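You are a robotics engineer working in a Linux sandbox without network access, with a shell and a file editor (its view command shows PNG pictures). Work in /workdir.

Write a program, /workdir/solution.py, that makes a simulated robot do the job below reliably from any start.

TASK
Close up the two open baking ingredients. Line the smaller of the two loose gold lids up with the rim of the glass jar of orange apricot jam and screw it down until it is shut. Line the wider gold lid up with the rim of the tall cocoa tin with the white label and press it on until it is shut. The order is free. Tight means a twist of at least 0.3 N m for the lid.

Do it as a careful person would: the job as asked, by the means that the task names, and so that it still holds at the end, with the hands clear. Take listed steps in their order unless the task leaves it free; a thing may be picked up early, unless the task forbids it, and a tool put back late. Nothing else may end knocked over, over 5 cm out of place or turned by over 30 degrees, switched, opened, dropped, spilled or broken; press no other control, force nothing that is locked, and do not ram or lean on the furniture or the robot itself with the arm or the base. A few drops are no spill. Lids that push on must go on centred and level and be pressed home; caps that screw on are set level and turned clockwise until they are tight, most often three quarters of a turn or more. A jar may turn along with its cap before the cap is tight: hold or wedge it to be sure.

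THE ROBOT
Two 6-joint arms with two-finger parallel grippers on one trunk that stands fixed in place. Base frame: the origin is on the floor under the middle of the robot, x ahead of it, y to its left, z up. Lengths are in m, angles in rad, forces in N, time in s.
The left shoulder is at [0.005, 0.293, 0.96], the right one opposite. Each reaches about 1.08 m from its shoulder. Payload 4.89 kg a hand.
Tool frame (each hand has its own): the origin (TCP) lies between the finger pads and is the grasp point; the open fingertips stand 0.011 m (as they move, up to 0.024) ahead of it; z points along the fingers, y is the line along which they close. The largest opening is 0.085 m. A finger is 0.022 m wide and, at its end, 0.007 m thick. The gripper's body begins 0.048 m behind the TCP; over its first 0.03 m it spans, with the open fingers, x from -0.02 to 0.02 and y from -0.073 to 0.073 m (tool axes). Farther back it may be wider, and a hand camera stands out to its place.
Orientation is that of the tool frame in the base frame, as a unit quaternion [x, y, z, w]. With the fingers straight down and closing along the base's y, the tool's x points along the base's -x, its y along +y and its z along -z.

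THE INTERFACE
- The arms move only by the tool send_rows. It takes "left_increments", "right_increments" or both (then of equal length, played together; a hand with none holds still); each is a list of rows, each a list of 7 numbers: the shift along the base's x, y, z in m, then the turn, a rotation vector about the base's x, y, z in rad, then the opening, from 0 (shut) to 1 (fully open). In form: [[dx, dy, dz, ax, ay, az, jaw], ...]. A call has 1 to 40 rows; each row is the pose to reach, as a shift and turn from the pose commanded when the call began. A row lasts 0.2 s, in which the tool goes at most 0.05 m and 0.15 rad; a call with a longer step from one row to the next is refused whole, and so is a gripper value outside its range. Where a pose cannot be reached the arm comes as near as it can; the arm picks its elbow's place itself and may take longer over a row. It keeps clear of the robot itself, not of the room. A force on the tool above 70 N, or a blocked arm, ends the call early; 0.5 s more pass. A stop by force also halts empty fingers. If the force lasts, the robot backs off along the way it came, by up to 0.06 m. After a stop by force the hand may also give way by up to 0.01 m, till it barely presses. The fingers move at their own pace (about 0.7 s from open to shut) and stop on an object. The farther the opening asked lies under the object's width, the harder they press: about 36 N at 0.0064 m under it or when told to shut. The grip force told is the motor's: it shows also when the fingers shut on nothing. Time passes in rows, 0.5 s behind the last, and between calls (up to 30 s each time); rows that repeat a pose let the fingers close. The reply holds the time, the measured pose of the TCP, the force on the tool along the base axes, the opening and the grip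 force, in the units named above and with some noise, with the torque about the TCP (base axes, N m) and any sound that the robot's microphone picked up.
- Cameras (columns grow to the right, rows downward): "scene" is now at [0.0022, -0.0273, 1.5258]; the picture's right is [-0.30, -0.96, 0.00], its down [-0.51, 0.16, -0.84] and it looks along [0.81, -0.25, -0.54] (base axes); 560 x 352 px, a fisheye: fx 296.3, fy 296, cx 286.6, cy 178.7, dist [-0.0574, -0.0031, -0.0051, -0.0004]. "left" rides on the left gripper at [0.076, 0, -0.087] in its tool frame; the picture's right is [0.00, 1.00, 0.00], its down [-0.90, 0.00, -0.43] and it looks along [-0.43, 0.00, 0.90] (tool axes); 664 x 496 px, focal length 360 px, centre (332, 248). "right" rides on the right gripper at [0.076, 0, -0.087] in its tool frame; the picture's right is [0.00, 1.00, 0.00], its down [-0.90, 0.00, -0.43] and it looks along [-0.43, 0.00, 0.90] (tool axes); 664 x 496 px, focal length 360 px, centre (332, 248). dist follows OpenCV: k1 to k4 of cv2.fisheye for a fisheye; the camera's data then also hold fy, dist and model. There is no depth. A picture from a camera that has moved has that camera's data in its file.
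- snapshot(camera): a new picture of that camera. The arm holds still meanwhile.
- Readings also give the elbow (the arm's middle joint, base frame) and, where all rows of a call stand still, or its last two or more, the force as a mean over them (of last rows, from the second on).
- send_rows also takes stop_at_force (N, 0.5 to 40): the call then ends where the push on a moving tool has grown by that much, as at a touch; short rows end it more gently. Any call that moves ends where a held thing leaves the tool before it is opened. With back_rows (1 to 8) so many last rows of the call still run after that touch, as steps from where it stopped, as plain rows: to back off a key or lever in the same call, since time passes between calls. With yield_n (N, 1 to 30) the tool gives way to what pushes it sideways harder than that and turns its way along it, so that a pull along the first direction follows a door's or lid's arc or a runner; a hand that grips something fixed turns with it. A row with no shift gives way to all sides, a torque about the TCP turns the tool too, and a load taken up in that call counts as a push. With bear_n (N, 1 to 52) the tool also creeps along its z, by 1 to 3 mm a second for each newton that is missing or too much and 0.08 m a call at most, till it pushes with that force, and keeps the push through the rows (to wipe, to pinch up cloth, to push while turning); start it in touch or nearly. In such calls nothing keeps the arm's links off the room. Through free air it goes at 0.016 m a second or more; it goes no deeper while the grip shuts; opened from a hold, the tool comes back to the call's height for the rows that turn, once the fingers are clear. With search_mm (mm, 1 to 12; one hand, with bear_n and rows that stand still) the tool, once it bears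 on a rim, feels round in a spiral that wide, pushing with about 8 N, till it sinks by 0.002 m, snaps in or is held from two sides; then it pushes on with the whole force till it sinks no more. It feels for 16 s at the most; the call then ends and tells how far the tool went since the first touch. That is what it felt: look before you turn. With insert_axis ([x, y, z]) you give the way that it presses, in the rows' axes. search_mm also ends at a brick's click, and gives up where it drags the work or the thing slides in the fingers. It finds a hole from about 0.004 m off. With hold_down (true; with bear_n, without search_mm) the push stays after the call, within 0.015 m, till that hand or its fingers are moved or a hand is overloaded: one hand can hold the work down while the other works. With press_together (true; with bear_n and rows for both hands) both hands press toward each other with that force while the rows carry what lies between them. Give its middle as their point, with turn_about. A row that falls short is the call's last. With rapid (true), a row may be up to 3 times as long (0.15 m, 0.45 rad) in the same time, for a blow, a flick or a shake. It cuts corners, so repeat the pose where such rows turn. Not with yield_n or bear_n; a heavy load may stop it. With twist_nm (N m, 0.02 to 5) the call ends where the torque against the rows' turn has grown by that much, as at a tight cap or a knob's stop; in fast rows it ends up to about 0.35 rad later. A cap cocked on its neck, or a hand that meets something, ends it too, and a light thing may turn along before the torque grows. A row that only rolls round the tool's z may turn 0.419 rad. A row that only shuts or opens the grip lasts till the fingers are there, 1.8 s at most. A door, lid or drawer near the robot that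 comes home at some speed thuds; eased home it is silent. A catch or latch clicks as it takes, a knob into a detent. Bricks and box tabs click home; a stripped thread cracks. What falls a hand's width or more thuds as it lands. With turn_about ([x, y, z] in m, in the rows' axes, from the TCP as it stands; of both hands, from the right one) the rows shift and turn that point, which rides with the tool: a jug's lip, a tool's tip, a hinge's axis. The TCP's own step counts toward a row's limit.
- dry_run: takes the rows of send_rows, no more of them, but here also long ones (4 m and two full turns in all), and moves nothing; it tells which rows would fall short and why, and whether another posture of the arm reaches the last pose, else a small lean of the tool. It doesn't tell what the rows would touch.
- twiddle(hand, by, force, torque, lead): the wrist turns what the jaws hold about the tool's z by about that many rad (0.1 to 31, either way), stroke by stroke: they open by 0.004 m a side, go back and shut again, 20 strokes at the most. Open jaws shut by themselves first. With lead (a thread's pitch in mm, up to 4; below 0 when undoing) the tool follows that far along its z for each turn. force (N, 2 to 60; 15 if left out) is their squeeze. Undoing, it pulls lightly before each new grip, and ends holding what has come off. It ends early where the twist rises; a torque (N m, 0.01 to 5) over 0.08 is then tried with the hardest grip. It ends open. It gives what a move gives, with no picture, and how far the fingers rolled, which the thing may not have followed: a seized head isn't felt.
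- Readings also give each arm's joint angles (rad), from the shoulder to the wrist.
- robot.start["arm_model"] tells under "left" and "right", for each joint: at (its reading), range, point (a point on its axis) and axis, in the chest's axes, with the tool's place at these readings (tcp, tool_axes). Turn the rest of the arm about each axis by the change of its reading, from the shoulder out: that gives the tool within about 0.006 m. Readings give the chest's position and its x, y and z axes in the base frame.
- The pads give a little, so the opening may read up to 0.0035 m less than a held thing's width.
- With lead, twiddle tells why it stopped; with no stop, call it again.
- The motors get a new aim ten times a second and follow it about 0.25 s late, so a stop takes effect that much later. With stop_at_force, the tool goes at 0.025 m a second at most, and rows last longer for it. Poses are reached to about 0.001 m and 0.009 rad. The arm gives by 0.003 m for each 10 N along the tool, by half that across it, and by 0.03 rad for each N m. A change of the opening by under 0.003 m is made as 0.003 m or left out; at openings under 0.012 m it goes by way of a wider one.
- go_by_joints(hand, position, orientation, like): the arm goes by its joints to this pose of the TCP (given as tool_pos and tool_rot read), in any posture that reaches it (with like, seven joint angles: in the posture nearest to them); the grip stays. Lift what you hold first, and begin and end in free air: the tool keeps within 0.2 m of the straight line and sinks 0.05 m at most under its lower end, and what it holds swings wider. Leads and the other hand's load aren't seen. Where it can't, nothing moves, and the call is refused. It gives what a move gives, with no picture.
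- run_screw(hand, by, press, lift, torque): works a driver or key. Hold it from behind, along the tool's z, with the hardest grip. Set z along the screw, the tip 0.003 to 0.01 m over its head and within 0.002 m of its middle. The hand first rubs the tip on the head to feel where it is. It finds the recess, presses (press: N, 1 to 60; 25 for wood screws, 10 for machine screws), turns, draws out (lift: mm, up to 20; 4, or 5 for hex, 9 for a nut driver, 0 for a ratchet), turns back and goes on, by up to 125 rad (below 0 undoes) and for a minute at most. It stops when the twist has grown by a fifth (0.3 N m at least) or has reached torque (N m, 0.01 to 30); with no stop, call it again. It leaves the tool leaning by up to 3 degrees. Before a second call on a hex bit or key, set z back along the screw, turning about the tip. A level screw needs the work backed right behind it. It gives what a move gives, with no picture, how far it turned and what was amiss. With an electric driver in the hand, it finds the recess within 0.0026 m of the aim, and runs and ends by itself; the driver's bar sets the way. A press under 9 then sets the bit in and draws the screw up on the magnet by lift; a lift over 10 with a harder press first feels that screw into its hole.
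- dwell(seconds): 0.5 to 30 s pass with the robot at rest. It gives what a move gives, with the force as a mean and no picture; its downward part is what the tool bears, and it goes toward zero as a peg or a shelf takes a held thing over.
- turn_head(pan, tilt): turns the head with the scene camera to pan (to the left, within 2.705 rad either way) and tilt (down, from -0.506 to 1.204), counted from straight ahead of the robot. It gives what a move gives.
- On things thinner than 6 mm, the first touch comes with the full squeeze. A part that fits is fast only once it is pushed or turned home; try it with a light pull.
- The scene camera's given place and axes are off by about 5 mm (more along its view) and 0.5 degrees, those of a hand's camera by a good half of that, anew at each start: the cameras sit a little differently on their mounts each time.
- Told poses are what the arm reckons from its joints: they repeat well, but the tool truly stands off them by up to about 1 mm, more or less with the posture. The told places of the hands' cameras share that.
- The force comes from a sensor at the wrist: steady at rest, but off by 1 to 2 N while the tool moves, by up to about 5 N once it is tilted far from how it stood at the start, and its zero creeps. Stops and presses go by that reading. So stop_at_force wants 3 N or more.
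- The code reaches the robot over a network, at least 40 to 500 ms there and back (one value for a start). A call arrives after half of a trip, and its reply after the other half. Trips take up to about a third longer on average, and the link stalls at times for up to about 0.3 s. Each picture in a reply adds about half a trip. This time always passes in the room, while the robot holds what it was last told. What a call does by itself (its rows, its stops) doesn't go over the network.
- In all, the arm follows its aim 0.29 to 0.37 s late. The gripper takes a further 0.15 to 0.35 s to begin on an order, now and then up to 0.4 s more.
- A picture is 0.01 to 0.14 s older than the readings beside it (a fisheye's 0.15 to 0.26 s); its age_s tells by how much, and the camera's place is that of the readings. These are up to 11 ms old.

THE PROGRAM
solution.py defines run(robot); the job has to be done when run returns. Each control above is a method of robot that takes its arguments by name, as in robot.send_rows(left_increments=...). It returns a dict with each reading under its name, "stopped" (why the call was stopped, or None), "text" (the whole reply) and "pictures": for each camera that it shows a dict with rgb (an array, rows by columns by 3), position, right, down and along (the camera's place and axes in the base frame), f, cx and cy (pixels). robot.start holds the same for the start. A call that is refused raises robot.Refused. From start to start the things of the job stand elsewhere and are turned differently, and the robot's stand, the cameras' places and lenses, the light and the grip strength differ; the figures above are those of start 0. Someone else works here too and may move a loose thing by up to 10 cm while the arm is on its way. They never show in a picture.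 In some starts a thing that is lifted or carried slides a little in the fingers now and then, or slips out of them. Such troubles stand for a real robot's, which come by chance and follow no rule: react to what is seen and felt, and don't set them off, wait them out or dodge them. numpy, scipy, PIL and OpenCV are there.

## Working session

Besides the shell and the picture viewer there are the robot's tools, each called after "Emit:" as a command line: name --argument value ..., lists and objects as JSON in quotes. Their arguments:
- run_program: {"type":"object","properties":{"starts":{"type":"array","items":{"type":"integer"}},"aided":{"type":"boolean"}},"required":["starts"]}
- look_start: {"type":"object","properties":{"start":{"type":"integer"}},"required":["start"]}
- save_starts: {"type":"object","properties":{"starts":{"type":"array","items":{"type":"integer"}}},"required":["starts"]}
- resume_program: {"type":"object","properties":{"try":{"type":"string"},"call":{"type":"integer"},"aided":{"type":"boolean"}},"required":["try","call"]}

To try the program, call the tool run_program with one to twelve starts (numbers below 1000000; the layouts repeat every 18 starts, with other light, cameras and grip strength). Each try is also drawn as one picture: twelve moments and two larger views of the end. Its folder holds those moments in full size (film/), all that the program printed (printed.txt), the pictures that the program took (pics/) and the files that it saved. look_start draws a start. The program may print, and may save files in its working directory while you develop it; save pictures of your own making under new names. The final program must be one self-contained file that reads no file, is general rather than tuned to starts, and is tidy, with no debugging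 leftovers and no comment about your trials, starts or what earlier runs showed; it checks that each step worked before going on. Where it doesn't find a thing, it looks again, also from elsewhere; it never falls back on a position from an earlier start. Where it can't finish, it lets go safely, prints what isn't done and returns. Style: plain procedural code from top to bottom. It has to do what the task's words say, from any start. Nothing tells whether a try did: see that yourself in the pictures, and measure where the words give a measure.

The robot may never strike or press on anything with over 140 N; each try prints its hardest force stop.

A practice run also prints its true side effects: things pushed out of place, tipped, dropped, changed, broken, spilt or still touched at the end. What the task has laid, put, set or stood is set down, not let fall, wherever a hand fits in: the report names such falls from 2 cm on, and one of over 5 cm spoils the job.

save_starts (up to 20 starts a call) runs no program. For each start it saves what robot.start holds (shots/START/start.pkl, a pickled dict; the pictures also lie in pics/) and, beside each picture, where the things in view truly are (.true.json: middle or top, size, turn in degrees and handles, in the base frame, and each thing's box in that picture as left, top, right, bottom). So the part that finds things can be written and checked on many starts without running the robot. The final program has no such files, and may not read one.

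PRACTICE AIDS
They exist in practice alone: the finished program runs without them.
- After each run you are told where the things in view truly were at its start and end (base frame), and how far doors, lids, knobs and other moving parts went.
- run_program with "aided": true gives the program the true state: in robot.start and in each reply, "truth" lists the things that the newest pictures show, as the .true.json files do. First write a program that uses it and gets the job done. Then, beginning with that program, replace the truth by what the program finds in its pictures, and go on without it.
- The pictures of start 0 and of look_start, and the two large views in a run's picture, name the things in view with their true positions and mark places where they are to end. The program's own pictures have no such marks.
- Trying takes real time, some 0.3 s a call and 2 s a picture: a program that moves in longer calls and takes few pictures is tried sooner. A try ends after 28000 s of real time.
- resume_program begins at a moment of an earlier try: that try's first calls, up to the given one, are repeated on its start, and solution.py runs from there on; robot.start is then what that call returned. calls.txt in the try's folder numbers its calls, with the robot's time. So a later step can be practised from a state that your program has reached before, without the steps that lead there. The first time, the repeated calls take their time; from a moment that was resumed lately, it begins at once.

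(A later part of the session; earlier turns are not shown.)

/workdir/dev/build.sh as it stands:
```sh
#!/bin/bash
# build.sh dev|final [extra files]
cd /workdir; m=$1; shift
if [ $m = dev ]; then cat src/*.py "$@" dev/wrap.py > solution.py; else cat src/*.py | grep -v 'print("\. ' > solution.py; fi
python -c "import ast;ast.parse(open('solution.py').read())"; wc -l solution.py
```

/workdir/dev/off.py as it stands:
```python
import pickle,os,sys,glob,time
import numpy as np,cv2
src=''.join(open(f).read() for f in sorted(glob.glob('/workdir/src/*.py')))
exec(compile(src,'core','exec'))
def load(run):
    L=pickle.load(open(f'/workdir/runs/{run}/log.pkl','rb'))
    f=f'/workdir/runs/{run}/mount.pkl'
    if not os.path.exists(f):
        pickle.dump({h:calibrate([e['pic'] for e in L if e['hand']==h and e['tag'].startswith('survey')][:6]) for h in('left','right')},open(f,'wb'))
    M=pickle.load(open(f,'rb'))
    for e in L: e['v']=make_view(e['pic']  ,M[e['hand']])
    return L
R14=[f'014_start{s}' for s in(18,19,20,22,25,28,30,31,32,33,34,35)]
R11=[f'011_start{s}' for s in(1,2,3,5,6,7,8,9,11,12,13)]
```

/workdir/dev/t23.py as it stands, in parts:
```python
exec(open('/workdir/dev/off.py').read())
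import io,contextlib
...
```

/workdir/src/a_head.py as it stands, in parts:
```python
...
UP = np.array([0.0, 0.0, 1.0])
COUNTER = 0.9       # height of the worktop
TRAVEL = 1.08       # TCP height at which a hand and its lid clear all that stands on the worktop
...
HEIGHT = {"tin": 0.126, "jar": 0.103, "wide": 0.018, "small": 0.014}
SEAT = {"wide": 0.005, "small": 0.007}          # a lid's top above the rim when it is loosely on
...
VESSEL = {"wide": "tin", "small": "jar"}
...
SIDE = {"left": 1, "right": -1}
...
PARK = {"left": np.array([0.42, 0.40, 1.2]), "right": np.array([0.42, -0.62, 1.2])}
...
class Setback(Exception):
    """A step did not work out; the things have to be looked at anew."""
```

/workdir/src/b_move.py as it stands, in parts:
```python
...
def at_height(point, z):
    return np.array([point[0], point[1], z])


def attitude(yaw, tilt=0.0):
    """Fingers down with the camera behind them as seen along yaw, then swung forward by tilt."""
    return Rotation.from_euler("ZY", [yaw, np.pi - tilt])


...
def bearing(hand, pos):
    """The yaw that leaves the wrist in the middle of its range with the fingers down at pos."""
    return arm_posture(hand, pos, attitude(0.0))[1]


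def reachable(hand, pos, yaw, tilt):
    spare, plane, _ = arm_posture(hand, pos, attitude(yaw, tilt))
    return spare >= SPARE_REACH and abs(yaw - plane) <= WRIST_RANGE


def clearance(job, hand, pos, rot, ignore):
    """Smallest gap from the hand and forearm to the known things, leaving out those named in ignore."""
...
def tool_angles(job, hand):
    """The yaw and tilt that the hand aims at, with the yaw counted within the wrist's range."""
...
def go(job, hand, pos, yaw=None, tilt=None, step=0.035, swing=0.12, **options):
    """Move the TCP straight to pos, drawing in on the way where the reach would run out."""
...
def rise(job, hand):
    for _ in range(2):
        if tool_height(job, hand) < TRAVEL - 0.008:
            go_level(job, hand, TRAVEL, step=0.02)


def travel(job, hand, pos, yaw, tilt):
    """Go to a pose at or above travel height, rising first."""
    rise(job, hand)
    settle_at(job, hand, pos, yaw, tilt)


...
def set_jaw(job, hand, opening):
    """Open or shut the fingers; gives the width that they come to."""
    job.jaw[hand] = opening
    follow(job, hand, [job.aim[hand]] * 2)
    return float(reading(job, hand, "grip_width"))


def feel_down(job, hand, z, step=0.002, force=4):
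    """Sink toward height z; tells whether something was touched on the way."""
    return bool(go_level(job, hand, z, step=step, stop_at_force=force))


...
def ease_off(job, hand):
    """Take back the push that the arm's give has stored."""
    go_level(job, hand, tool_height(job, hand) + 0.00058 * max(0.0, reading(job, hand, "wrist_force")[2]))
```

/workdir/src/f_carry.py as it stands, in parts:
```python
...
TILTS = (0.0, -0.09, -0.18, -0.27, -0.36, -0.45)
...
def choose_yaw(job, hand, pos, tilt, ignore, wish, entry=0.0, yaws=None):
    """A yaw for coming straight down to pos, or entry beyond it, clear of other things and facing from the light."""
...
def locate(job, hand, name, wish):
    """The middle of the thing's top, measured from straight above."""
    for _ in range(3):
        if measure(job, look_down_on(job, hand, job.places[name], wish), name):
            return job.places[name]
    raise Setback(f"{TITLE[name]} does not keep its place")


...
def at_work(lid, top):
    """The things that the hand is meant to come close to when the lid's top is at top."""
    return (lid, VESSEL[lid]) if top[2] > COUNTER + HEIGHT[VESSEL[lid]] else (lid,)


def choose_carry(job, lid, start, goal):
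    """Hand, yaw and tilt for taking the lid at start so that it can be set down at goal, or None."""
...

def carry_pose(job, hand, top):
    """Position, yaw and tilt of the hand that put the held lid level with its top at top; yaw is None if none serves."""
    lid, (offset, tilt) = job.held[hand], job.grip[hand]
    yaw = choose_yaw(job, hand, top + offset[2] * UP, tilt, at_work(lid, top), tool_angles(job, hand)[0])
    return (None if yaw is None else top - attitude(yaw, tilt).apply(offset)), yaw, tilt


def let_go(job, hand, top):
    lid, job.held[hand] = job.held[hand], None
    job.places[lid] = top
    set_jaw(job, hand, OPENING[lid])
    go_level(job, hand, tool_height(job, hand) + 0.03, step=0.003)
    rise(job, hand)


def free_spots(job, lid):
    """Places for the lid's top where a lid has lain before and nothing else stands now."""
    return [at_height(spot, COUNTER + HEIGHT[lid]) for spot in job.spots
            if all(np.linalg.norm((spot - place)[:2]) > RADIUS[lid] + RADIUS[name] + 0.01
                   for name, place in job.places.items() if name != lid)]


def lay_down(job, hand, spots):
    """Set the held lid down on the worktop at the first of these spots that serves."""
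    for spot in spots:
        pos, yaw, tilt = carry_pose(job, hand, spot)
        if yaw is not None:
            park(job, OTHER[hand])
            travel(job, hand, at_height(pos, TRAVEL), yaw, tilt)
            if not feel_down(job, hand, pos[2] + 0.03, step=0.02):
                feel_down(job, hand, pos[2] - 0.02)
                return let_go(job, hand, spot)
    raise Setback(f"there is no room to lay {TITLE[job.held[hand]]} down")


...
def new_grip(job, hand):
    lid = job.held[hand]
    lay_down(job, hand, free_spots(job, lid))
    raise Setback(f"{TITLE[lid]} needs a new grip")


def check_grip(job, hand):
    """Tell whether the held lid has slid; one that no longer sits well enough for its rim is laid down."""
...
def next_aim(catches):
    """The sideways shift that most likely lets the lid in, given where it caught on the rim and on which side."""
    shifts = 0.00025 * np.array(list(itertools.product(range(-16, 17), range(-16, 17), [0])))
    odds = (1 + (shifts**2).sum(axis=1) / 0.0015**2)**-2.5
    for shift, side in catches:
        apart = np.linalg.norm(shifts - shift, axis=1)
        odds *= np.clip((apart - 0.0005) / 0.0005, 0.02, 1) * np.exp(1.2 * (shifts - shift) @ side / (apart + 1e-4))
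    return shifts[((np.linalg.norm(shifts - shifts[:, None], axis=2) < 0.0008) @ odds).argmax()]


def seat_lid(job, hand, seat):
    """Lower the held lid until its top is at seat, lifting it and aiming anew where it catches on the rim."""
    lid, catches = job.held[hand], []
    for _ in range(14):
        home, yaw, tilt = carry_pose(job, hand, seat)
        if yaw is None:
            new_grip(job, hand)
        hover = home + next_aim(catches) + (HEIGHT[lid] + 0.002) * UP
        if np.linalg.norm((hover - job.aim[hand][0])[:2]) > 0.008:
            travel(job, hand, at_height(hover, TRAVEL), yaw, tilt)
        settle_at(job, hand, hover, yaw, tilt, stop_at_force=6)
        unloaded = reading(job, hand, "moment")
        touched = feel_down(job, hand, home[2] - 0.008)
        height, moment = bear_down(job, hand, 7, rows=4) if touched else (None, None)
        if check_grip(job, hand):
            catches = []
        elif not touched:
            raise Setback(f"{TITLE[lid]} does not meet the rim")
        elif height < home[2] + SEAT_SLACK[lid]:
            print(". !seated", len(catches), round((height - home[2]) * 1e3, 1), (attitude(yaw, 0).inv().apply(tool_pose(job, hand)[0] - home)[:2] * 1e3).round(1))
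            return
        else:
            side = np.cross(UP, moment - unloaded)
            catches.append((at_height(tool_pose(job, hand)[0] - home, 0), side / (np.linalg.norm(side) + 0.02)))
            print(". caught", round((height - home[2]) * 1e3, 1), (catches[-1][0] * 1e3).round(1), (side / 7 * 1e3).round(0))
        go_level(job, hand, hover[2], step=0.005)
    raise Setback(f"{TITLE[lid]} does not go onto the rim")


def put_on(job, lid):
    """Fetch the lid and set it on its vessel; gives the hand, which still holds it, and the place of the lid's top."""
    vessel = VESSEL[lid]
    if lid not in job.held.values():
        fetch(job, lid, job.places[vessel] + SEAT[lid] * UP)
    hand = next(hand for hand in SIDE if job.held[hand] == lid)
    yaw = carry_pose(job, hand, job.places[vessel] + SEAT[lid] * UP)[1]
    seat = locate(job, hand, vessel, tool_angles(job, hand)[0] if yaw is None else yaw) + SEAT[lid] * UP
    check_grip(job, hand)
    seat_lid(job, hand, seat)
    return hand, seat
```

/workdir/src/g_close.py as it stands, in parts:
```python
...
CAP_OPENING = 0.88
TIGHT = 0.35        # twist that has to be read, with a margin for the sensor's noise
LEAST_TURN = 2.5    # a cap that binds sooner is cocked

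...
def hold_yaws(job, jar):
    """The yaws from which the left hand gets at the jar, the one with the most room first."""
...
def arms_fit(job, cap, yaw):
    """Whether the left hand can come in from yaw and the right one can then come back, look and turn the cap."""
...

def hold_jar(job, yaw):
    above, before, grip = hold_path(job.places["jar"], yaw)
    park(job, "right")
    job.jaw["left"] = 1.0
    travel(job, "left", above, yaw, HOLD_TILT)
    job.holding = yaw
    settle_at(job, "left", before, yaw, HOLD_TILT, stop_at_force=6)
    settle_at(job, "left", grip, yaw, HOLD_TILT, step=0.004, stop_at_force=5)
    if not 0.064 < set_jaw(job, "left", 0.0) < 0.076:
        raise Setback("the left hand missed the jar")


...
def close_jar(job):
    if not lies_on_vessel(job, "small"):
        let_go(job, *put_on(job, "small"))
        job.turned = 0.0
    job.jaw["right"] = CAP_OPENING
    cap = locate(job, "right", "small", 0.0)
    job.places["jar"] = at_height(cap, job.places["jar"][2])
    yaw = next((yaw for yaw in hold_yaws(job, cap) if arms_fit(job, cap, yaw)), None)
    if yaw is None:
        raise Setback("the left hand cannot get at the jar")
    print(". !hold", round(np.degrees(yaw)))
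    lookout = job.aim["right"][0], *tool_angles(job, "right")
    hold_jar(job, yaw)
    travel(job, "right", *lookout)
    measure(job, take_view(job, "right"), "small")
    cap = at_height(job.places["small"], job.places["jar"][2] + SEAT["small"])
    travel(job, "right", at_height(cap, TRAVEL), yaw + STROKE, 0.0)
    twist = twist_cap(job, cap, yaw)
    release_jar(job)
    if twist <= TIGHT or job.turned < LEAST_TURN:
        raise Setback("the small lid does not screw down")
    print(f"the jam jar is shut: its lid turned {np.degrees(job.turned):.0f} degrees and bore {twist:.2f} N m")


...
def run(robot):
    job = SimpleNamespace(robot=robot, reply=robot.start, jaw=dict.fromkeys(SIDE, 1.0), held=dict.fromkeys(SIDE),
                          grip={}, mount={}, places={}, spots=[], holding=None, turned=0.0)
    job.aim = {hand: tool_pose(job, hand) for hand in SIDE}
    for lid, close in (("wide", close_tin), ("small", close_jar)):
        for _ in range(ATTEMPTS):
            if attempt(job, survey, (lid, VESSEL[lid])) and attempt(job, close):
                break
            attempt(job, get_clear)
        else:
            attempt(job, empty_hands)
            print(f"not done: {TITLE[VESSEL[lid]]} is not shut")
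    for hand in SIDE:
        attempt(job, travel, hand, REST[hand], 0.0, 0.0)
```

```bash
cd /workdir && python - <<'E'
def sub(f, a, b):
    s = open(f).read(); assert s.count(a) == 1, (f, a, s.count(a)); open(f, 'w').write(s.replace(a, b))
def between(f, a, b, new):
    s = open(f).read(); i = s.index(a); j = s.index(b, i) if b else len(s); open(f, 'w').write(s[:i] + new + s[j:])
between('src/f_carry.py', 'def carry_pose', 'def let_go', '''def carry_yaw(job, hand, top, yaws=None):
    """A yaw with which the held lid can be lowered until its top is at top, or None."""
    offset, tilt = job.grip[hand]
    ignore = at_work(job.held[hand], top)
    return choose_yaw(job, hand, top + offset[2] * UP, tilt, ignore, tool_angles(job, hand)[0], yaws=yaws)


def carry_pose(job, hand, top, yaw):
    """Position and tilt of the hand that put the held lid level with its top at top."""
    offset, tilt = job.grip[hand]
    return top - attitude(yaw, tilt).apply(offset), tilt


''')
sub('src/f_carry.py', '''        pos, yaw, tilt = carry_pose(job, hand, spot)
        if yaw is not None:
''', '''        yaw = carry_yaw(job, hand, spot)
        if yaw is not None:
            pos, tilt = carry_pose(job, hand, spot, yaw)
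''')
sub('src/f_carry.py', '''np.clip((apart - 0.0005) / 0.0005, 0.02, 1) * np.exp(1.2 * (shifts - shift) @ side / (apart + 1e-4))''',
 '''np.clip(apart / 0.001, 0.25, 1) * np.exp(2 * (shifts - shift) @ side / (apart + 1e-4))''')
sub('src/f_carry.py', 'axis=2) < 0.0008) @ odds', 'axis=2) < 0.00072) @ odds')
sub('src/f_carry.py', '''def seat_lid(job, hand, seat):
    """Lower the held lid until its top is at seat, lifting it and aiming anew where it catches on the rim."""
    lid, catches = job.held[hand], []
    for _ in range(14):
        home, yaw, tilt = carry_pose(job, hand, seat)
        if yaw is None:
            new_grip(job, hand)
''', '''def seat_lid(job, hand, seat, first_yaw):
    """Lower the held lid until its top is at seat; where it catches on the rim, lift, shift and turn it a little."""
    lid, catches = job.held[hand], []
    yaws = [yaw for yaw in first_yaw + np.array([0.0, 0.13, -0.13]) if carry_yaw(job, hand, seat, [yaw]) is not None]
    for yaw in (yaws * 15)[:15]:
        home, tilt = carry_pose(job, hand, seat, yaw)
''')
sub('src/f_carry.py', '''    yaw = carry_pose(job, hand, job.places[vessel] + SEAT[lid] * UP)[1]
    seat = locate(job, hand, vessel, tool_angles(job, hand)[0] if yaw is None else yaw) + SEAT[lid] * UP
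    check_grip(job, hand)
    seat_lid(job, hand, seat)
''', '''    yaw = carry_yaw(job, hand, job.places[vessel] + SEAT[lid] * UP)
    if yaw is None:
        new_grip(job, hand)
    seat = locate(job, hand, vessel, yaw) + SEAT[lid] * UP
    check_grip(job, hand)
    seat_lid(job, hand, seat, yaw)
''')
E
cat > dev/t27.py <<'E'
exec(open('/workdir/dev/off.py').read())
rng = np.random.default_rng(int(sys.argv[1])); bad = {}
N = int(sys.argv[2]); tight = []
for _ in range(N):
    off = 0.05 * rng.integers(-1, 2, 2)
    while True:
        P = dict(wide=(0.68, 0.13), small=(0.67, -0.04), jar=(rng.uniform(.58, .81), rng.uniform(-.40, -.13)), tin=(rng.uniform(.58, .81), rng.uniform(-.22, .25)))
        if all(np.hypot(*np.subtract(P[a], P[b])) > (0.115 if a in HEIGHT and {a, b} == {'tin', 'jar'} else 0.10) for a, b in itertools.combinations(P, 2)): break
    places = {n: at_height(np.add(p, off), COUNTER + HEIGHT[n]) for n, p in P.items()}
    job = SimpleNamespace(places=places, aim={h: (PARK[h], attitude(0.0)) for h in SIDE}, spots=[places['wide'], places['small']])
    why = []
    for lid, ves in VESSEL.items():
        seat = places[ves] + SEAT[lid] * UP
        plan = choose_carry(job, lid, places[lid], seat)
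        if plan is None:
            why.append(lid + ('-relay' if any(choose_carry(job, lid, places[lid], s) and choose_carry(job, lid, s, seat) for s in free_spots(job, lid)) else '-none'))
        elif plan[2] < -0.3: why.append(lid + '-steep')
        places[lid] = seat
    ys = [y for y in hold_yaws(job, places['small']) if y < 0.18]
    if not ys: why.append('hold')
    if not reachable('right', at_height(places['small'], TRAVEL), 0, 0): why.append('twist')
    for w in why: bad.setdefault(w, []).append((places['jar'][:2].round(2).tolist(), places['tin'][:2].round(2).tolist()))
for w, v in bad.items(): print(w, len(v), 'of', N, v[:9])
E
time python dev/t27.py 0 300
```

```text
hold 38 of 300 [([0.83, -0.34], [0.77, -0.18]), ([0.78, -0.4], [0.85, -0.1]), ([0.74, -0.44], [0.72, -0.07]), ([0.75, -0.4], [0.67, -0.24]), ([0.73, -0.28], [0.64, -0.19]), ([0.84, -0.38], [0.82, -0.04]), ([0.76, -0.42], [0.84, 0.05]), ([0.75, -0.35], [0.65, -0.21]), ([0.73, -0.34], [0.61, -0.16])]
twist 1 of 300 [([0.85, -0.1], [0.73, -0.12])]
real	1m1.417s
user	1m1.340s
sys	0m0.108s
```

```bash
cd /workdir && python - <<'E'
def sub(f, a, b):
    s = open(f).read(); assert s.count(a) == 1, (f, a, s.count(a)); open(f, 'w').write(s.replace(a, b))
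def between(f, a, b, new):
    s = open(f).read(); i = s.index(a); j = s.index(b, i) if b else len(s); open(f, 'w').write(s[:i] + new + s[j:])
sub('src/g_close.py', 'LEAST_TURN = 2.5', 'JAR_WIDTH = (0.064, 0.076)\nLEAST_TURN = 2.5')
sub('src/g_close.py', '''    if not 0.064 < set_jaw(job, "left", 0.0) < 0.076:''', '''    if not JAR_WIDTH[0] < set_jaw(job, "left", 0.0) < JAR_WIDTH[1]:''')
sub('src/g_close.py', 'def hold_jar(', '''def choose_slide(job, goal):
    """Yaw and tilt with which the right hand can slide the jar straight to goal, or None."""
    path = np.linspace(*(at_height(end, COUNTER + 0.072) for end in (job.places["jar"], goal)), 8)
    for tilt in TILTS:
        yaws = [yaw for yaw in bearing("right", goal) + np.linspace(-2.4, 2.4, 25)
                if all(reachable("right", at_height(pos, z), yaw, tilt) for pos in path[::7] for z in (pos[2], TRAVEL))]
        gaps = [min(clearance(job, "right", pos, attitude(yaw, tilt), ("jar", "small")) for pos in path) for yaw in yaws]
        if max(gaps, default=0) > 0.008:
            return yaws[np.argmax(gaps)], tilt
    return None


def slide_jar(job, goal):
    """Slide the jar over the worktop to goal, with the right hand around it from above."""
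    plan = choose_slide(job, goal)
    if plan is None:
        raise Setback("there is no free way for the jar")
    start = at_height(locate(job, "right", "small", plan[0]), COUNTER + 0.072)
    job.jaw["right"] = 1.0
    travel(job, "right", at_height(start, TRAVEL), *plan)
    if feel_down(job, "right", start[2], step=0.004) or not JAR_WIDTH[0] < set_jaw(job, "right", 0.0) < JAR_WIDTH[1]:
        raise Setback("the right hand missed the jar")
    ease_off(job, "right")
    if go(job, "right", at_height(goal, job.aim["right"][0][2]), step=0.004, stop_at_force=8):
        raise Setback("the jar met something")
    for name in ("jar", "small"):
        job.places[name] = at_height(goal, job.places[name][2])
    set_jaw(job, "right", 1.0)
    rise(job, "right")


def better_place(job):
    """The nearest other place, amid the things of the job, where both hands can work on the jar."""
    jar = job.places["jar"]
    known = np.array([*job.spots, *job.places.values()])
    xs, ys = (np.arange(known[:, axis].min(), known[:, axis].max() + 0.02, 0.02) for axis in (0, 1))
    for goal in sorted((np.array([x, y, jar[2]]) for x in xs for y in ys), key=lambda goal: np.linalg.norm(goal - jar)):
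        if (np.linalg.norm(goal - jar) > 0.025 and reachable("right", at_height(goal, TRAVEL), 0.0, 0.0)
                and sum(yaw < 0.1 for yaw in hold_yaws(job, goal)) >= 2 and choose_slide(job, goal)):
            return goal
    raise Setback("the left hand cannot get at the jar")


def choose_hold(job):
    """The yaw from which the left hand is to hold the jar, which is first slid aside if there is none."""
    for _ in range(3):
        cap = locate(job, "right", "small", 0.0)
        job.places["jar"] = at_height(cap, job.places["jar"][2])
        for yaw in hold_yaws(job, cap):
            if arms_fit(job, cap, yaw):
                return yaw
        job.jar_home = job.places["jar"] if job.jar_home is None else job.jar_home
        slide_jar(job, better_place(job))
    raise Setback("the left hand cannot get at the jar")


def hold_jar(''')
between('src/g_close.py', '''    job.jaw["right"] = CAP_OPENING
    cap = locate''', '    print(". !hold"', '''    job.jaw["right"] = CAP_OPENING
    yaw = choose_hold(job)
''')
sub('src/g_close.py', '''    print(f"the jam jar is shut''', '''    if job.jar_home is not None:
        slide_jar(job, job.jar_home)
    print(f"the jam jar is shut''')
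sub('src/g_close.py', 'holding=None, turned=0.0)', 'holding=None, turned=0.0, jar_home=None)')
s = open('dev/t27.py').read()
s = s.replace("if not ys: why.append('hold')", """if not ys or not reachable('right', at_height(places['small'], TRAVEL), 0, 0):
        t = time.time()
        try: g = better_place(job); tight.append((round(float(np.linalg.norm(g - places['jar'])), 2), round(time.time() - t, 1)))
        except Setback: why.append('hold')""").replace("    if not reachable('right', at_height(places['small'], TRAVEL), 0, 0): why.append('twist')\n", "")
open('dev/t27.py', 'w').write(s + "print(tight)\n")
E
time python dev/t27.py 0 300
```

```text
hold 2 of 300 [([0.69, -0.29], [0.64, -0.19]), ([0.85, -0.1], [0.73, -0.12])]
[(0.03, 0.0), (0.03, 0.0), (0.03, 0.0), (0.04, 0.1), (0.14, 1.1), (0.04, 0.1), (0.03, 0.0), (0.05, 0.1), (0.08, 0.2), (0.06, 0.2), (0.05, 0.1), (0.04, 0.0), (0.04, 0.1), (0.06, 0.1), (0.03, 0.0), (0.06, 0.1), (0.03, 0.0), (0.14, 0.6), (0.05, 0.1), (0.03, 0.0), (0.03, 0.0), (0.03, 0.0), (0.05, 0.1), (0.06, 0.1), (0.07, 0.2), (0.04, 0.0), (0.03, 0.0), (0.06, 0.1), (0.12, 0.5), (0.06, 0.2), (0.04, 0.1), (0.1, 0.4), (0.03, 0.0), (0.12, 0.5), (0.03, 0.0), (0.08, 0.1), (0.08, 0.1)]
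real	1m9.437s
user	1m9.502s
sys	0m0.056s
```

```bash
cd /workdir && python - <<'E'
def sub(f, a, b):
    s = open(f).read(); assert s.count(a) == 1, (f, a, s.count(a)); open(f, 'w').write(s.replace(a, b))
sub('src/g_close.py', '''    xs, ys = (np.arange(known[:, axis].min(), known[:, axis].max() + 0.02, 0.02) for axis in (0, 1))
''', '''    xs, ys = (np.arange(known[:, k].min() - 0.04 * k, known[:, k].max() + 0.05, 0.02) for k in (0, 1))
''')
E
cat > dev/x_slide.py <<'E'


_hold_yaws = hold_yaws
FIRST = []
def hold_yaws(job, jar):
    FIRST.append(jar)
    return [] if np.linalg.norm((jar - FIRST[0])[:2]) < 0.06 else _hold_yaws(job, jar)
E
dev/build.sh dev dev/x_slide.py
```

```text
1054 solution.py
```

Emit:
run_program --starts '[0,1,51,4]' --aided true

```text
start 0: the program ran to its end; ended at 642 s after 277 calls; force stops 0; side effects: none; picture: runs/028_start0/film.png
truly, at the start (base frame, m): apricot jam jar middle [0.775, -0.369, 0.951], turned 165.0 degrees; cocoa tin middle [0.78, 0.02, 0.963], turned -90.0 degrees; lid middle [0.68, 0.13, 0.909], turned -90.0 degrees; lid middle [0.67, -0.04, 0.907], turned -90.0 degrees
truly, at the end (base frame, m): apricot jam jar middle [0.774, -0.369, 0.951], turned 163.0 degrees; cocoa tin middle [0.779, 0.021, 0.963], turned -89.0 degrees; lid middle [0.779, 0.021, 1.02], turned -90.0 degrees; lid middle [0.774, -0.369, 1.0], turned -21.0 degrees
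truly, parts that move: top drawer slides from 0 (shut) to 475 (open) mm: 0 at the start, 0 to 0 on the way, 0 at the end; second drawer slides from 0 (shut) to 475 (open) mm: 0 at the start, 0 to 0 on the way, 0 at the end; left middle cupboard door turns from 0 (shut) to 108 (open) degrees: 0 at the start, 0 to 0 on the way, 0 at the end
grasp 12 0.084 0.3; grip [ 0.1  0.4 -3.5] 0.0; seated 0 -0.8 [-0.3 -0.1]; pressed 1.0286; the cocoa tin is shut: its lid's top is 2.6 mm above the rim; grasp 7 0.0605 0.2; grip [0.2 0.6 5.5] 0.0; seated 0 -0.6 [0.1 0.1]; TRUTH moved jar [0.775, -0.37, 0.951] [0.767, -0.309, 0.952]; hold -25; TRUTH moved jar [0.766, -0.309, 0.951] [0.767, -0.317, 0.952]; setback: the jar met something; TRUTH moved jar [0.767, -0.316, 0.951] [0.752, -0.301, 0.952]; setback: the jar met something; hold -25; TRUTH moved jar [0.751, -0.302, 0.951] [0.774, -0.369, 0.952]; the jam jar is shut: its lid turned 263 degrees and bore 0.55 N m

start 1: the program ran to its end; ended at 1342 s after 631 calls; force stops 0; side effects: jam was pushed out of place; picture: runs/028_start1/film.png
truly, at the start (base frame, m): apricot jam jar middle [0.598, -0.276, 0.951], turned -135.0 degrees; cocoa tin middle [0.563, -0.157, 0.963], turned 131.0 degrees; lid middle [0.63, 0.13, 0.909], turned -90.0 degrees; lid middle [0.62, -0.04, 0.907], turned -90.0 degrees
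truly, at the end (base frame, m): apricot jam jar middle [0.643, -0.087, 0.951], turned -137.0 degrees; cocoa tin middle [0.558, -0.148, 0.963], turned 138.0 degrees; lid middle [0.558, -0.148, 1.02], turned -76.0 degrees; lid middle [0.643, -0.087, 0.999], turned -35.0 degrees; teaspoon middle [0.834, -0.049, 0.942], turned 23.0 degrees
truly, parts that move: top drawer slides from 0 (shut) to 475 (open) mm: 0 at the start, 0 to 0 on the way, 0 at the end; second drawer slides from 0 (shut) to 475 (open) mm: 0 at the start, 0 to 0 on the way, 0 at the end; left middle cupboard door turns from 0 (shut) to 108 (open) degrees: 0 at the start, 0 to 0 on the way, 0 at the end
grasp 8 0.0849 0.0; grip [ 0.1  0.1 -3.2] 0.0; seated 1 -1.1 [0.1 0.3]; pressed 1.0286; the cocoa tin is shut: its lid's top is 2.6 mm above the rim; grasp 15 0.0612 0.2; grip [-0.5  1.   5.1] 0.0; seated 0 -0.4 [-0.  -0.4]; TRUTH moved jar [0.597, -0.274, 0.951] [0.609, -0.24, 0.952]; setback: the jar met something; TRUTH moved jar [0.609, -0.24, 0.951] [0.617, -0.219, 0.951]; setback: the jar met something; TRUTH moved jar [0.617, -0.219, 0.951] [0.624, -0.201, 0.952]; setback: the jar met something; setback: the jar met something; setback: the jar met something; TRUTH moved jar [0.624, -0.199, 0.951] [0.63, -0.168, 0.952]; TRUTH moved tin [0.562, -0.157, 0.963] [0.558, -0.148, 0.963]; setback: the jar met something; setback: the jar met something; TRUTH moved jar [0.63, -0.164, 0.951] [0.635, -0.129, 0.952]; setback: the jar met something; TRUTH moved jar [0.635, -0.13, 0.951] [0.64, -0.089, 0.952]; hold -70; setback: there is no free way for the jar; hold -70; setback: there is no free way for the jar; hold -70; setback: there is no free way for the jar; hold -70; setback: there is no free way for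 the jar; not done: the jam jar is not shut

start 51: the program ran to its end; ended at 744 s after 334 calls; force stops 0; side effects: none; picture: runs/028_start51/film.png
truly, at the start (base frame, m): apricot jam jar middle [0.703, -0.286, 0.951], turned -150.0 degrees; cocoa tin middle [0.743, -0.168, 0.963], turned -148.0 degrees; lid middle [0.68, 0.13, 0.909], turned -90.0 degrees; lid middle [0.67, -0.04, 0.907], turned -90.0 degrees
truly, at the end (base frame, m): apricot jam jar middle [0.702, -0.285, 0.951], turned -149.0 degrees; cocoa tin middle [0.738, -0.165, 0.963], turned -147.0 degrees; lid middle [0.702, -0.285, 1.0], turned -50.0 degrees; lid middle [0.738, -0.165, 1.02], turned -88.0 degrees
truly, parts that move: top drawer slides from 0 (shut) to 475 (open) mm: 0 at the start, 0 to 0 on the way, 0 at the end; second drawer slides from 0 (shut) to 475 (open) mm: 0 at the start, 0 to 0 on the way, 0 at the end; left middle cupboard door turns from 0 (shut) to 108 (open) degrees: 0 at the start, 0 to 0 on the way, 0 at the end
grasp 13 0.0845 -0.3; grip [ 0.2  0.4 -3.6] 0.0; seated 0 4.2 [-0.2 -0. ]; pressed 1.0287; the cocoa tin is shut: its lid's top is 2.7 mm above the rim; grasp 7 0.0605 0.7; grip [-0.8  0.8  5.5] 0.0; slid [-0.1  0.6 -6.9] 0.9; setback: the small lid needs a new grip; grasp 13 0.0611 0.1; grip [0.4 0.1 5.6] 0.0; seated 0 -0.8 [-0.3 -0.4]; TRUTH moved jar [0.702, -0.285, 0.951] [0.715, -0.296, 0.952]; setback: the jar met something; TRUTH moved jar [0.714, -0.296, 0.951] [0.732, -0.317, 0.952]; setback: the jar met something; setback: the jar met something; TRUTH moved jar [0.736, -0.321, 0.952] [0.769, -0.321, 0.952]; hold -10; TRUTH moved jar [0.769, -0.32, 0.951] [0.702, -0.285, 0.951]; the jam jar is shut: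 its lid turned 274 degrees and bore 0.52 N m

start 4: the program ran to its end; ended at 634 s after 263 calls; force stops 0; side effects: none; picture: runs/028_start4/film.png
truly, at the start (base frame, m): apricot jam jar middle [0.824, -0.192, 0.951], turned -14.0 degrees; cocoa tin middle [0.83, 0.02, 0.963], turned -90.0 degrees; lid middle [0.72, -0.04, 0.907], turned -90.0 degrees
truly, at the end (base frame, m): apricot jam jar middle [0.825, -0.193, 0.951], turned -16.0 degrees; cocoa tin middle [0.83, 0.02, 0.963], turned -91.0 degrees; lid middle [0.83, 0.02, 1.02], turned -112.0 degrees; lid middle [0.825, -0.193, 1.0], turned 6.0 degrees
truly, parts that move: top drawer slides from 0 (shut) to 475 (open) mm: 0 at the start, 0 to 0 on the way, 0 at the end; second drawer slides from 0 (shut) to 475 (open) mm: 0 at the start, 0 to 0 on the way, 0 at the end; left middle cupboard door turns from 0 (shut) to 108 (open) degrees: 0 at the start, 0 to 0 on the way, 0 at the end
grasp 19 0.0852 -8.9; grasp 7 0.0848 -0.4; grip [ 1.1  0.2 -2.1] -0.18; seated 0 -0.8 [ 0.3 -0.3]; pressed 1.0278; the cocoa tin is shut: its lid's top is 1.8 mm above the rim; grasp 11 0.0609 0.1; grip [-0.2  0.6  5.6] 0.0; seated 0 -0.9 [ 0.1 -0.2]; TRUTH moved jar [0.825, -0.192, 0.951] [0.817, -0.133, 0.951]; TRUTH moved jar [0.817, -0.133, 0.951] [0.797, -0.114, 0.952]; hold -25; setback: the jar met something; hold -25; TRUTH moved jar [0.799, -0.12, 0.952] [0.824, -0.193, 0.952]; the jam jar is shut: its lid turned 265 degrees and bore 0.51 N m
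```

```bash
cd /workdir && grep -E "slide_jar" runs/028_start51/log.txt | sed -e 's/, /,/g' -e 's/stop_at_force/sf/' | cut -c1-190 | sed -n '5,9p;13,18p'; grep -E "^#.*tin'" runs/028_start51/log.txt | tail -1 | cut -c1-150; python - <<'E'
import pickle
L=pickle.load(open('/workdir/runs/028_start51/log.pkl','rb')); last=None
for e in L:
    c=(e['truth']['tin']['centre'],e['truth']['jar']['centre'])
    if c!=last: print(e['n'],e['tag'][:40],c)
    last=c
E
```

```text
#168 t344.7 go<go_level<ease_off<slide_jar<choose_ho r  p[0.703,-0.2845,0.9723] F[0.2,-0.6,-0.3] M[0.07,0.02,0.02] w0.0715/37.5 
#169 t346.6 go<slide_jar<choose_hold<close_jar<attem r sf=8 p[0.7156,-0.2959,0.9725] F[1.5,-0.8,0.2] M[-0.11,0.05,0.02] w0.0715/38.0 ['stopped in row 7 (right hand): the force on the tool ch
#201 pic71 look_down_on<locate<slide_jar< ('small',0.715,-0.296,1.002,0) ('jar',0.715,-0.296,0.951,0)
#202 t417.5 go<settle_at<travel<slide_jar<choose_hol r  p[0.7146,-0.2964,1.08] F[-1.1,1.8,-1.5] M[-0.26,-0.14,0.01] w0.0851/0.0 
#203 t424.0 go<go_level<feel_down<slide_jar<choose_h r sf=4 p[0.7149,-0.2964,0.9715] F[0.0,0.5,1.0] M[-0.08,-0.02,0.01] w0.0851/0.0 
#238 pic85 look_down_on<locate<slide_jar< ('small',0.732,-0.316,1.002,0) ('jar',0.732,-0.316,0.951,0)
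#239 t498.7 go<settle_at<travel<slide_jar<choose_hol r  p[0.7318,-0.3164,1.0806] F[0.7,0.2,-0.7] M[-0.01,0.11,0.01] w0.0851/0.1 
#240 t505.3 go<go_level<feel_down<slide_jar<choose_h r sf=4 p[0.7323,-0.3165,0.9716] F[-0.1,0.3,-0.2] M[-0.06,0.0,0.03] w0.0851/0.1 
#241 t507.1 set_jaw<slide_jar<choose_hold<close_jar< r  p[0.7323,-0.3164,0.9717] F[0.3,0.3,0.2] M[-0.04,0.03,0.03] w0.0712/37.9 
#242 t508.2 go<go_level<ease_off<slide_jar<choose_ho r  p[0.7323,-0.3164,0.9717] F[0.3,0.4,0.0] M[-0.05,0.03,0.03] w0.0712/37.3 
#243 t509.6 go<slide_jar<choose_hold<close_jar<attem r sf=8 p[0.7365,-0.3215,0.9718] F[0.6,-0.6,-0.1] M[-0.17,-0.1,0.03] w0.0712/37.8 ['stopped in row 4 (right hand): the force on the tool c
#55 pic19 look_down_on<locate<press_on<c ('wide', 0.738, -0.165, 1.02, 0) ('tin', 0.738, -0.165, 0.963, 0)
3 survey<attempt ([0.743, -0.168, 0.963], [0.703, -0.286, 0.951])
53 look_down_on<locate<press_on<close_tin<a ([0.738, -0.165, 0.963], [0.703, -0.286, 0.951])
157 check_grip<seat_lid<put_on<close_jar<att ([0.738, -0.165, 0.963], [0.703, -0.285, 0.952])
162 look_down_on<locate<choose_hold<close_ja ([0.738, -0.165, 0.963], [0.702, -0.285, 0.951])
174 survey<attempt ([0.738, -0.165, 0.963], [0.715, -0.296, 0.951])
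211 survey<attempt ([0.738, -0.165, 0.963], [0.732, -0.316, 0.951])
248 survey<attempt ([0.738, -0.165, 0.963], [0.736, -0.321, 0.951])
284 look_down_on<locate<choose_hold<close_ja ([0.738, -0.165, 0.963], [0.769, -0.321, 0.951])
292 close_jar<attempt ([0.738, -0.165, 0.963], [0.769, -0.32, 0.951])
```

```bash
cd /workdir && grep -E "^#(4[2-9]|5[0-3]) " runs/028_start51/log.txt | sed -e 's/, /,/g' -e 's/stop_at_force/sf/' | cut -c1-190; echo; grep -h "bear_n=30" runs/02[128]*/log.txt | sed -E 's/.* p\[[^,]*, [^,]*, ([0-9.]+)\] F\[[^,]*, [^,]*, ([0-9.-]+)\].* w([0-9.]+)\/([0-9.]+)(.*)/\1 F\2 g\4\5/' | tr '\n' ';' | sed "s/\['heard: snap'\]/S/g"
```

```text
#42 t86.5 go<settle_at<seat_lid<put_on<close_tin<a r sf=6 p[0.7429,-0.168,1.0476] F[-0.5,-0.3,-0.4] M[0.04,-0.07,0.01] w0.0845/37.4 
#43 t88.4 go<go_level<feel_down<seat_lid<put_on<cl r sf=4 p[0.7428,-0.1681,1.04] F[0.6,0.6,-0.2] M[-0.1,0.04,0.03] w0.0845/37.4 ['stopped in row 7 (right hand): the force on the tool changed
#44 t90.2 bear_down<seat_lid<put_on<close_tin<atte r bear_n=7 p[0.7427,-0.1682,1.0316] F[0.2,-0.1,1.0] M[-0.05,0.04,0.0] w0.0845/37.0 
#45 t91.3 go<go_level<ease_off<bear_down<seat_lid< r  p[0.7427,-0.1682,1.0316] F[0.0,0.2,0.6] M[-0.09,0.02,0.0] w0.0845/36.7 
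#46 pic17 check_grip<seat_lid<put_on<clo ('wide',0.743,-0.168,1.026,2) ('tin',0.743,-0.168,0.963,0)
#47 t94.2 bear_down<close_tin<attempt r bear_n=30 p[0.7433,-0.1676,1.0148] F[-0.2,-0.1,18.8] M[0.0,0.0,-0.05] w0.0835/35.8 ['heard: snap']
#48 t95.4 go<go_level<ease_off<bear_down<close_tin r  p[0.743,-0.168,1.0153] F[1.6,0.0,-1.2] M[-0.05,-0.07,0.04] w0.0835/34.9 
#49 t96.7 set_jaw<let_go<close_tin<attempt r  p[0.7428,-0.1679,1.0153] F[-0.3,0.6,-0.4] M[-0.04,0.08,0.03] w0.0851/0.0 
#50 t99.9 go<go_level<let_go<close_tin<attempt r  p[0.7426,-0.1682,1.0455] F[-0.4,-0.1,-0.1] M[0.02,-0.05,0.0] w0.0851/0.0 
#51 t101.2 go<go_level<rise<let_go<close_tin<attemp r  p[0.7426,-0.1681,1.0803] F[-0.5,-0.4,-0.4] M[0.04,-0.08,0.0] w0.0851/0.2 
#52 t102.8 go<settle_at<travel<look_down_on<locate< r  p[0.7092,-0.2287,1.1398] F[-0.9,0.6,-0.6] M[-0.09,-0.13,0.0] w0.0851/0.1 
#53 pic18 look_down_on<locate<press_on<c ('wide',0.738,-0.165,1.02,0) ('tin',0.738,-0.165,0.963,0)

1.0135 F23.0 g36.2 S;1.0221 F28.2 g37.7 S;1.0236 F28.4 g42.3 S;1.0177 F27.4 g41.4 S;1.0079 F18.6 g28.5 S;1.0223 F26.8 g42.3 S;1.0068 F19.0 g25.4 S;1.0071 F19.7 g29.9 S;1.0196 F26.2 g37.9 S;1.0084 F19.4 g28.0 S;1.0175 F24.5 g44.8 S;1.0 F13.4 g20.2 S;1.0158 F24.1 g36.2 S;1.0162 F24.6 g33.2 S;1.0158 F24.9 g41.0 S;1.013 F21.2 g33.0 S;0.9975 F13.2 g21.3 S;1.0228 F29.6 g41.3 S;1.0265 F29.6 g44.2 S;1.0061 F18.9 g32.5 S;1.0166 F21.9 g35.1 S;1.0127 F22.8 g36.8 S;1.02 F27.5 g43.0 S;1.0148 F18.8 g35.8 S;
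```

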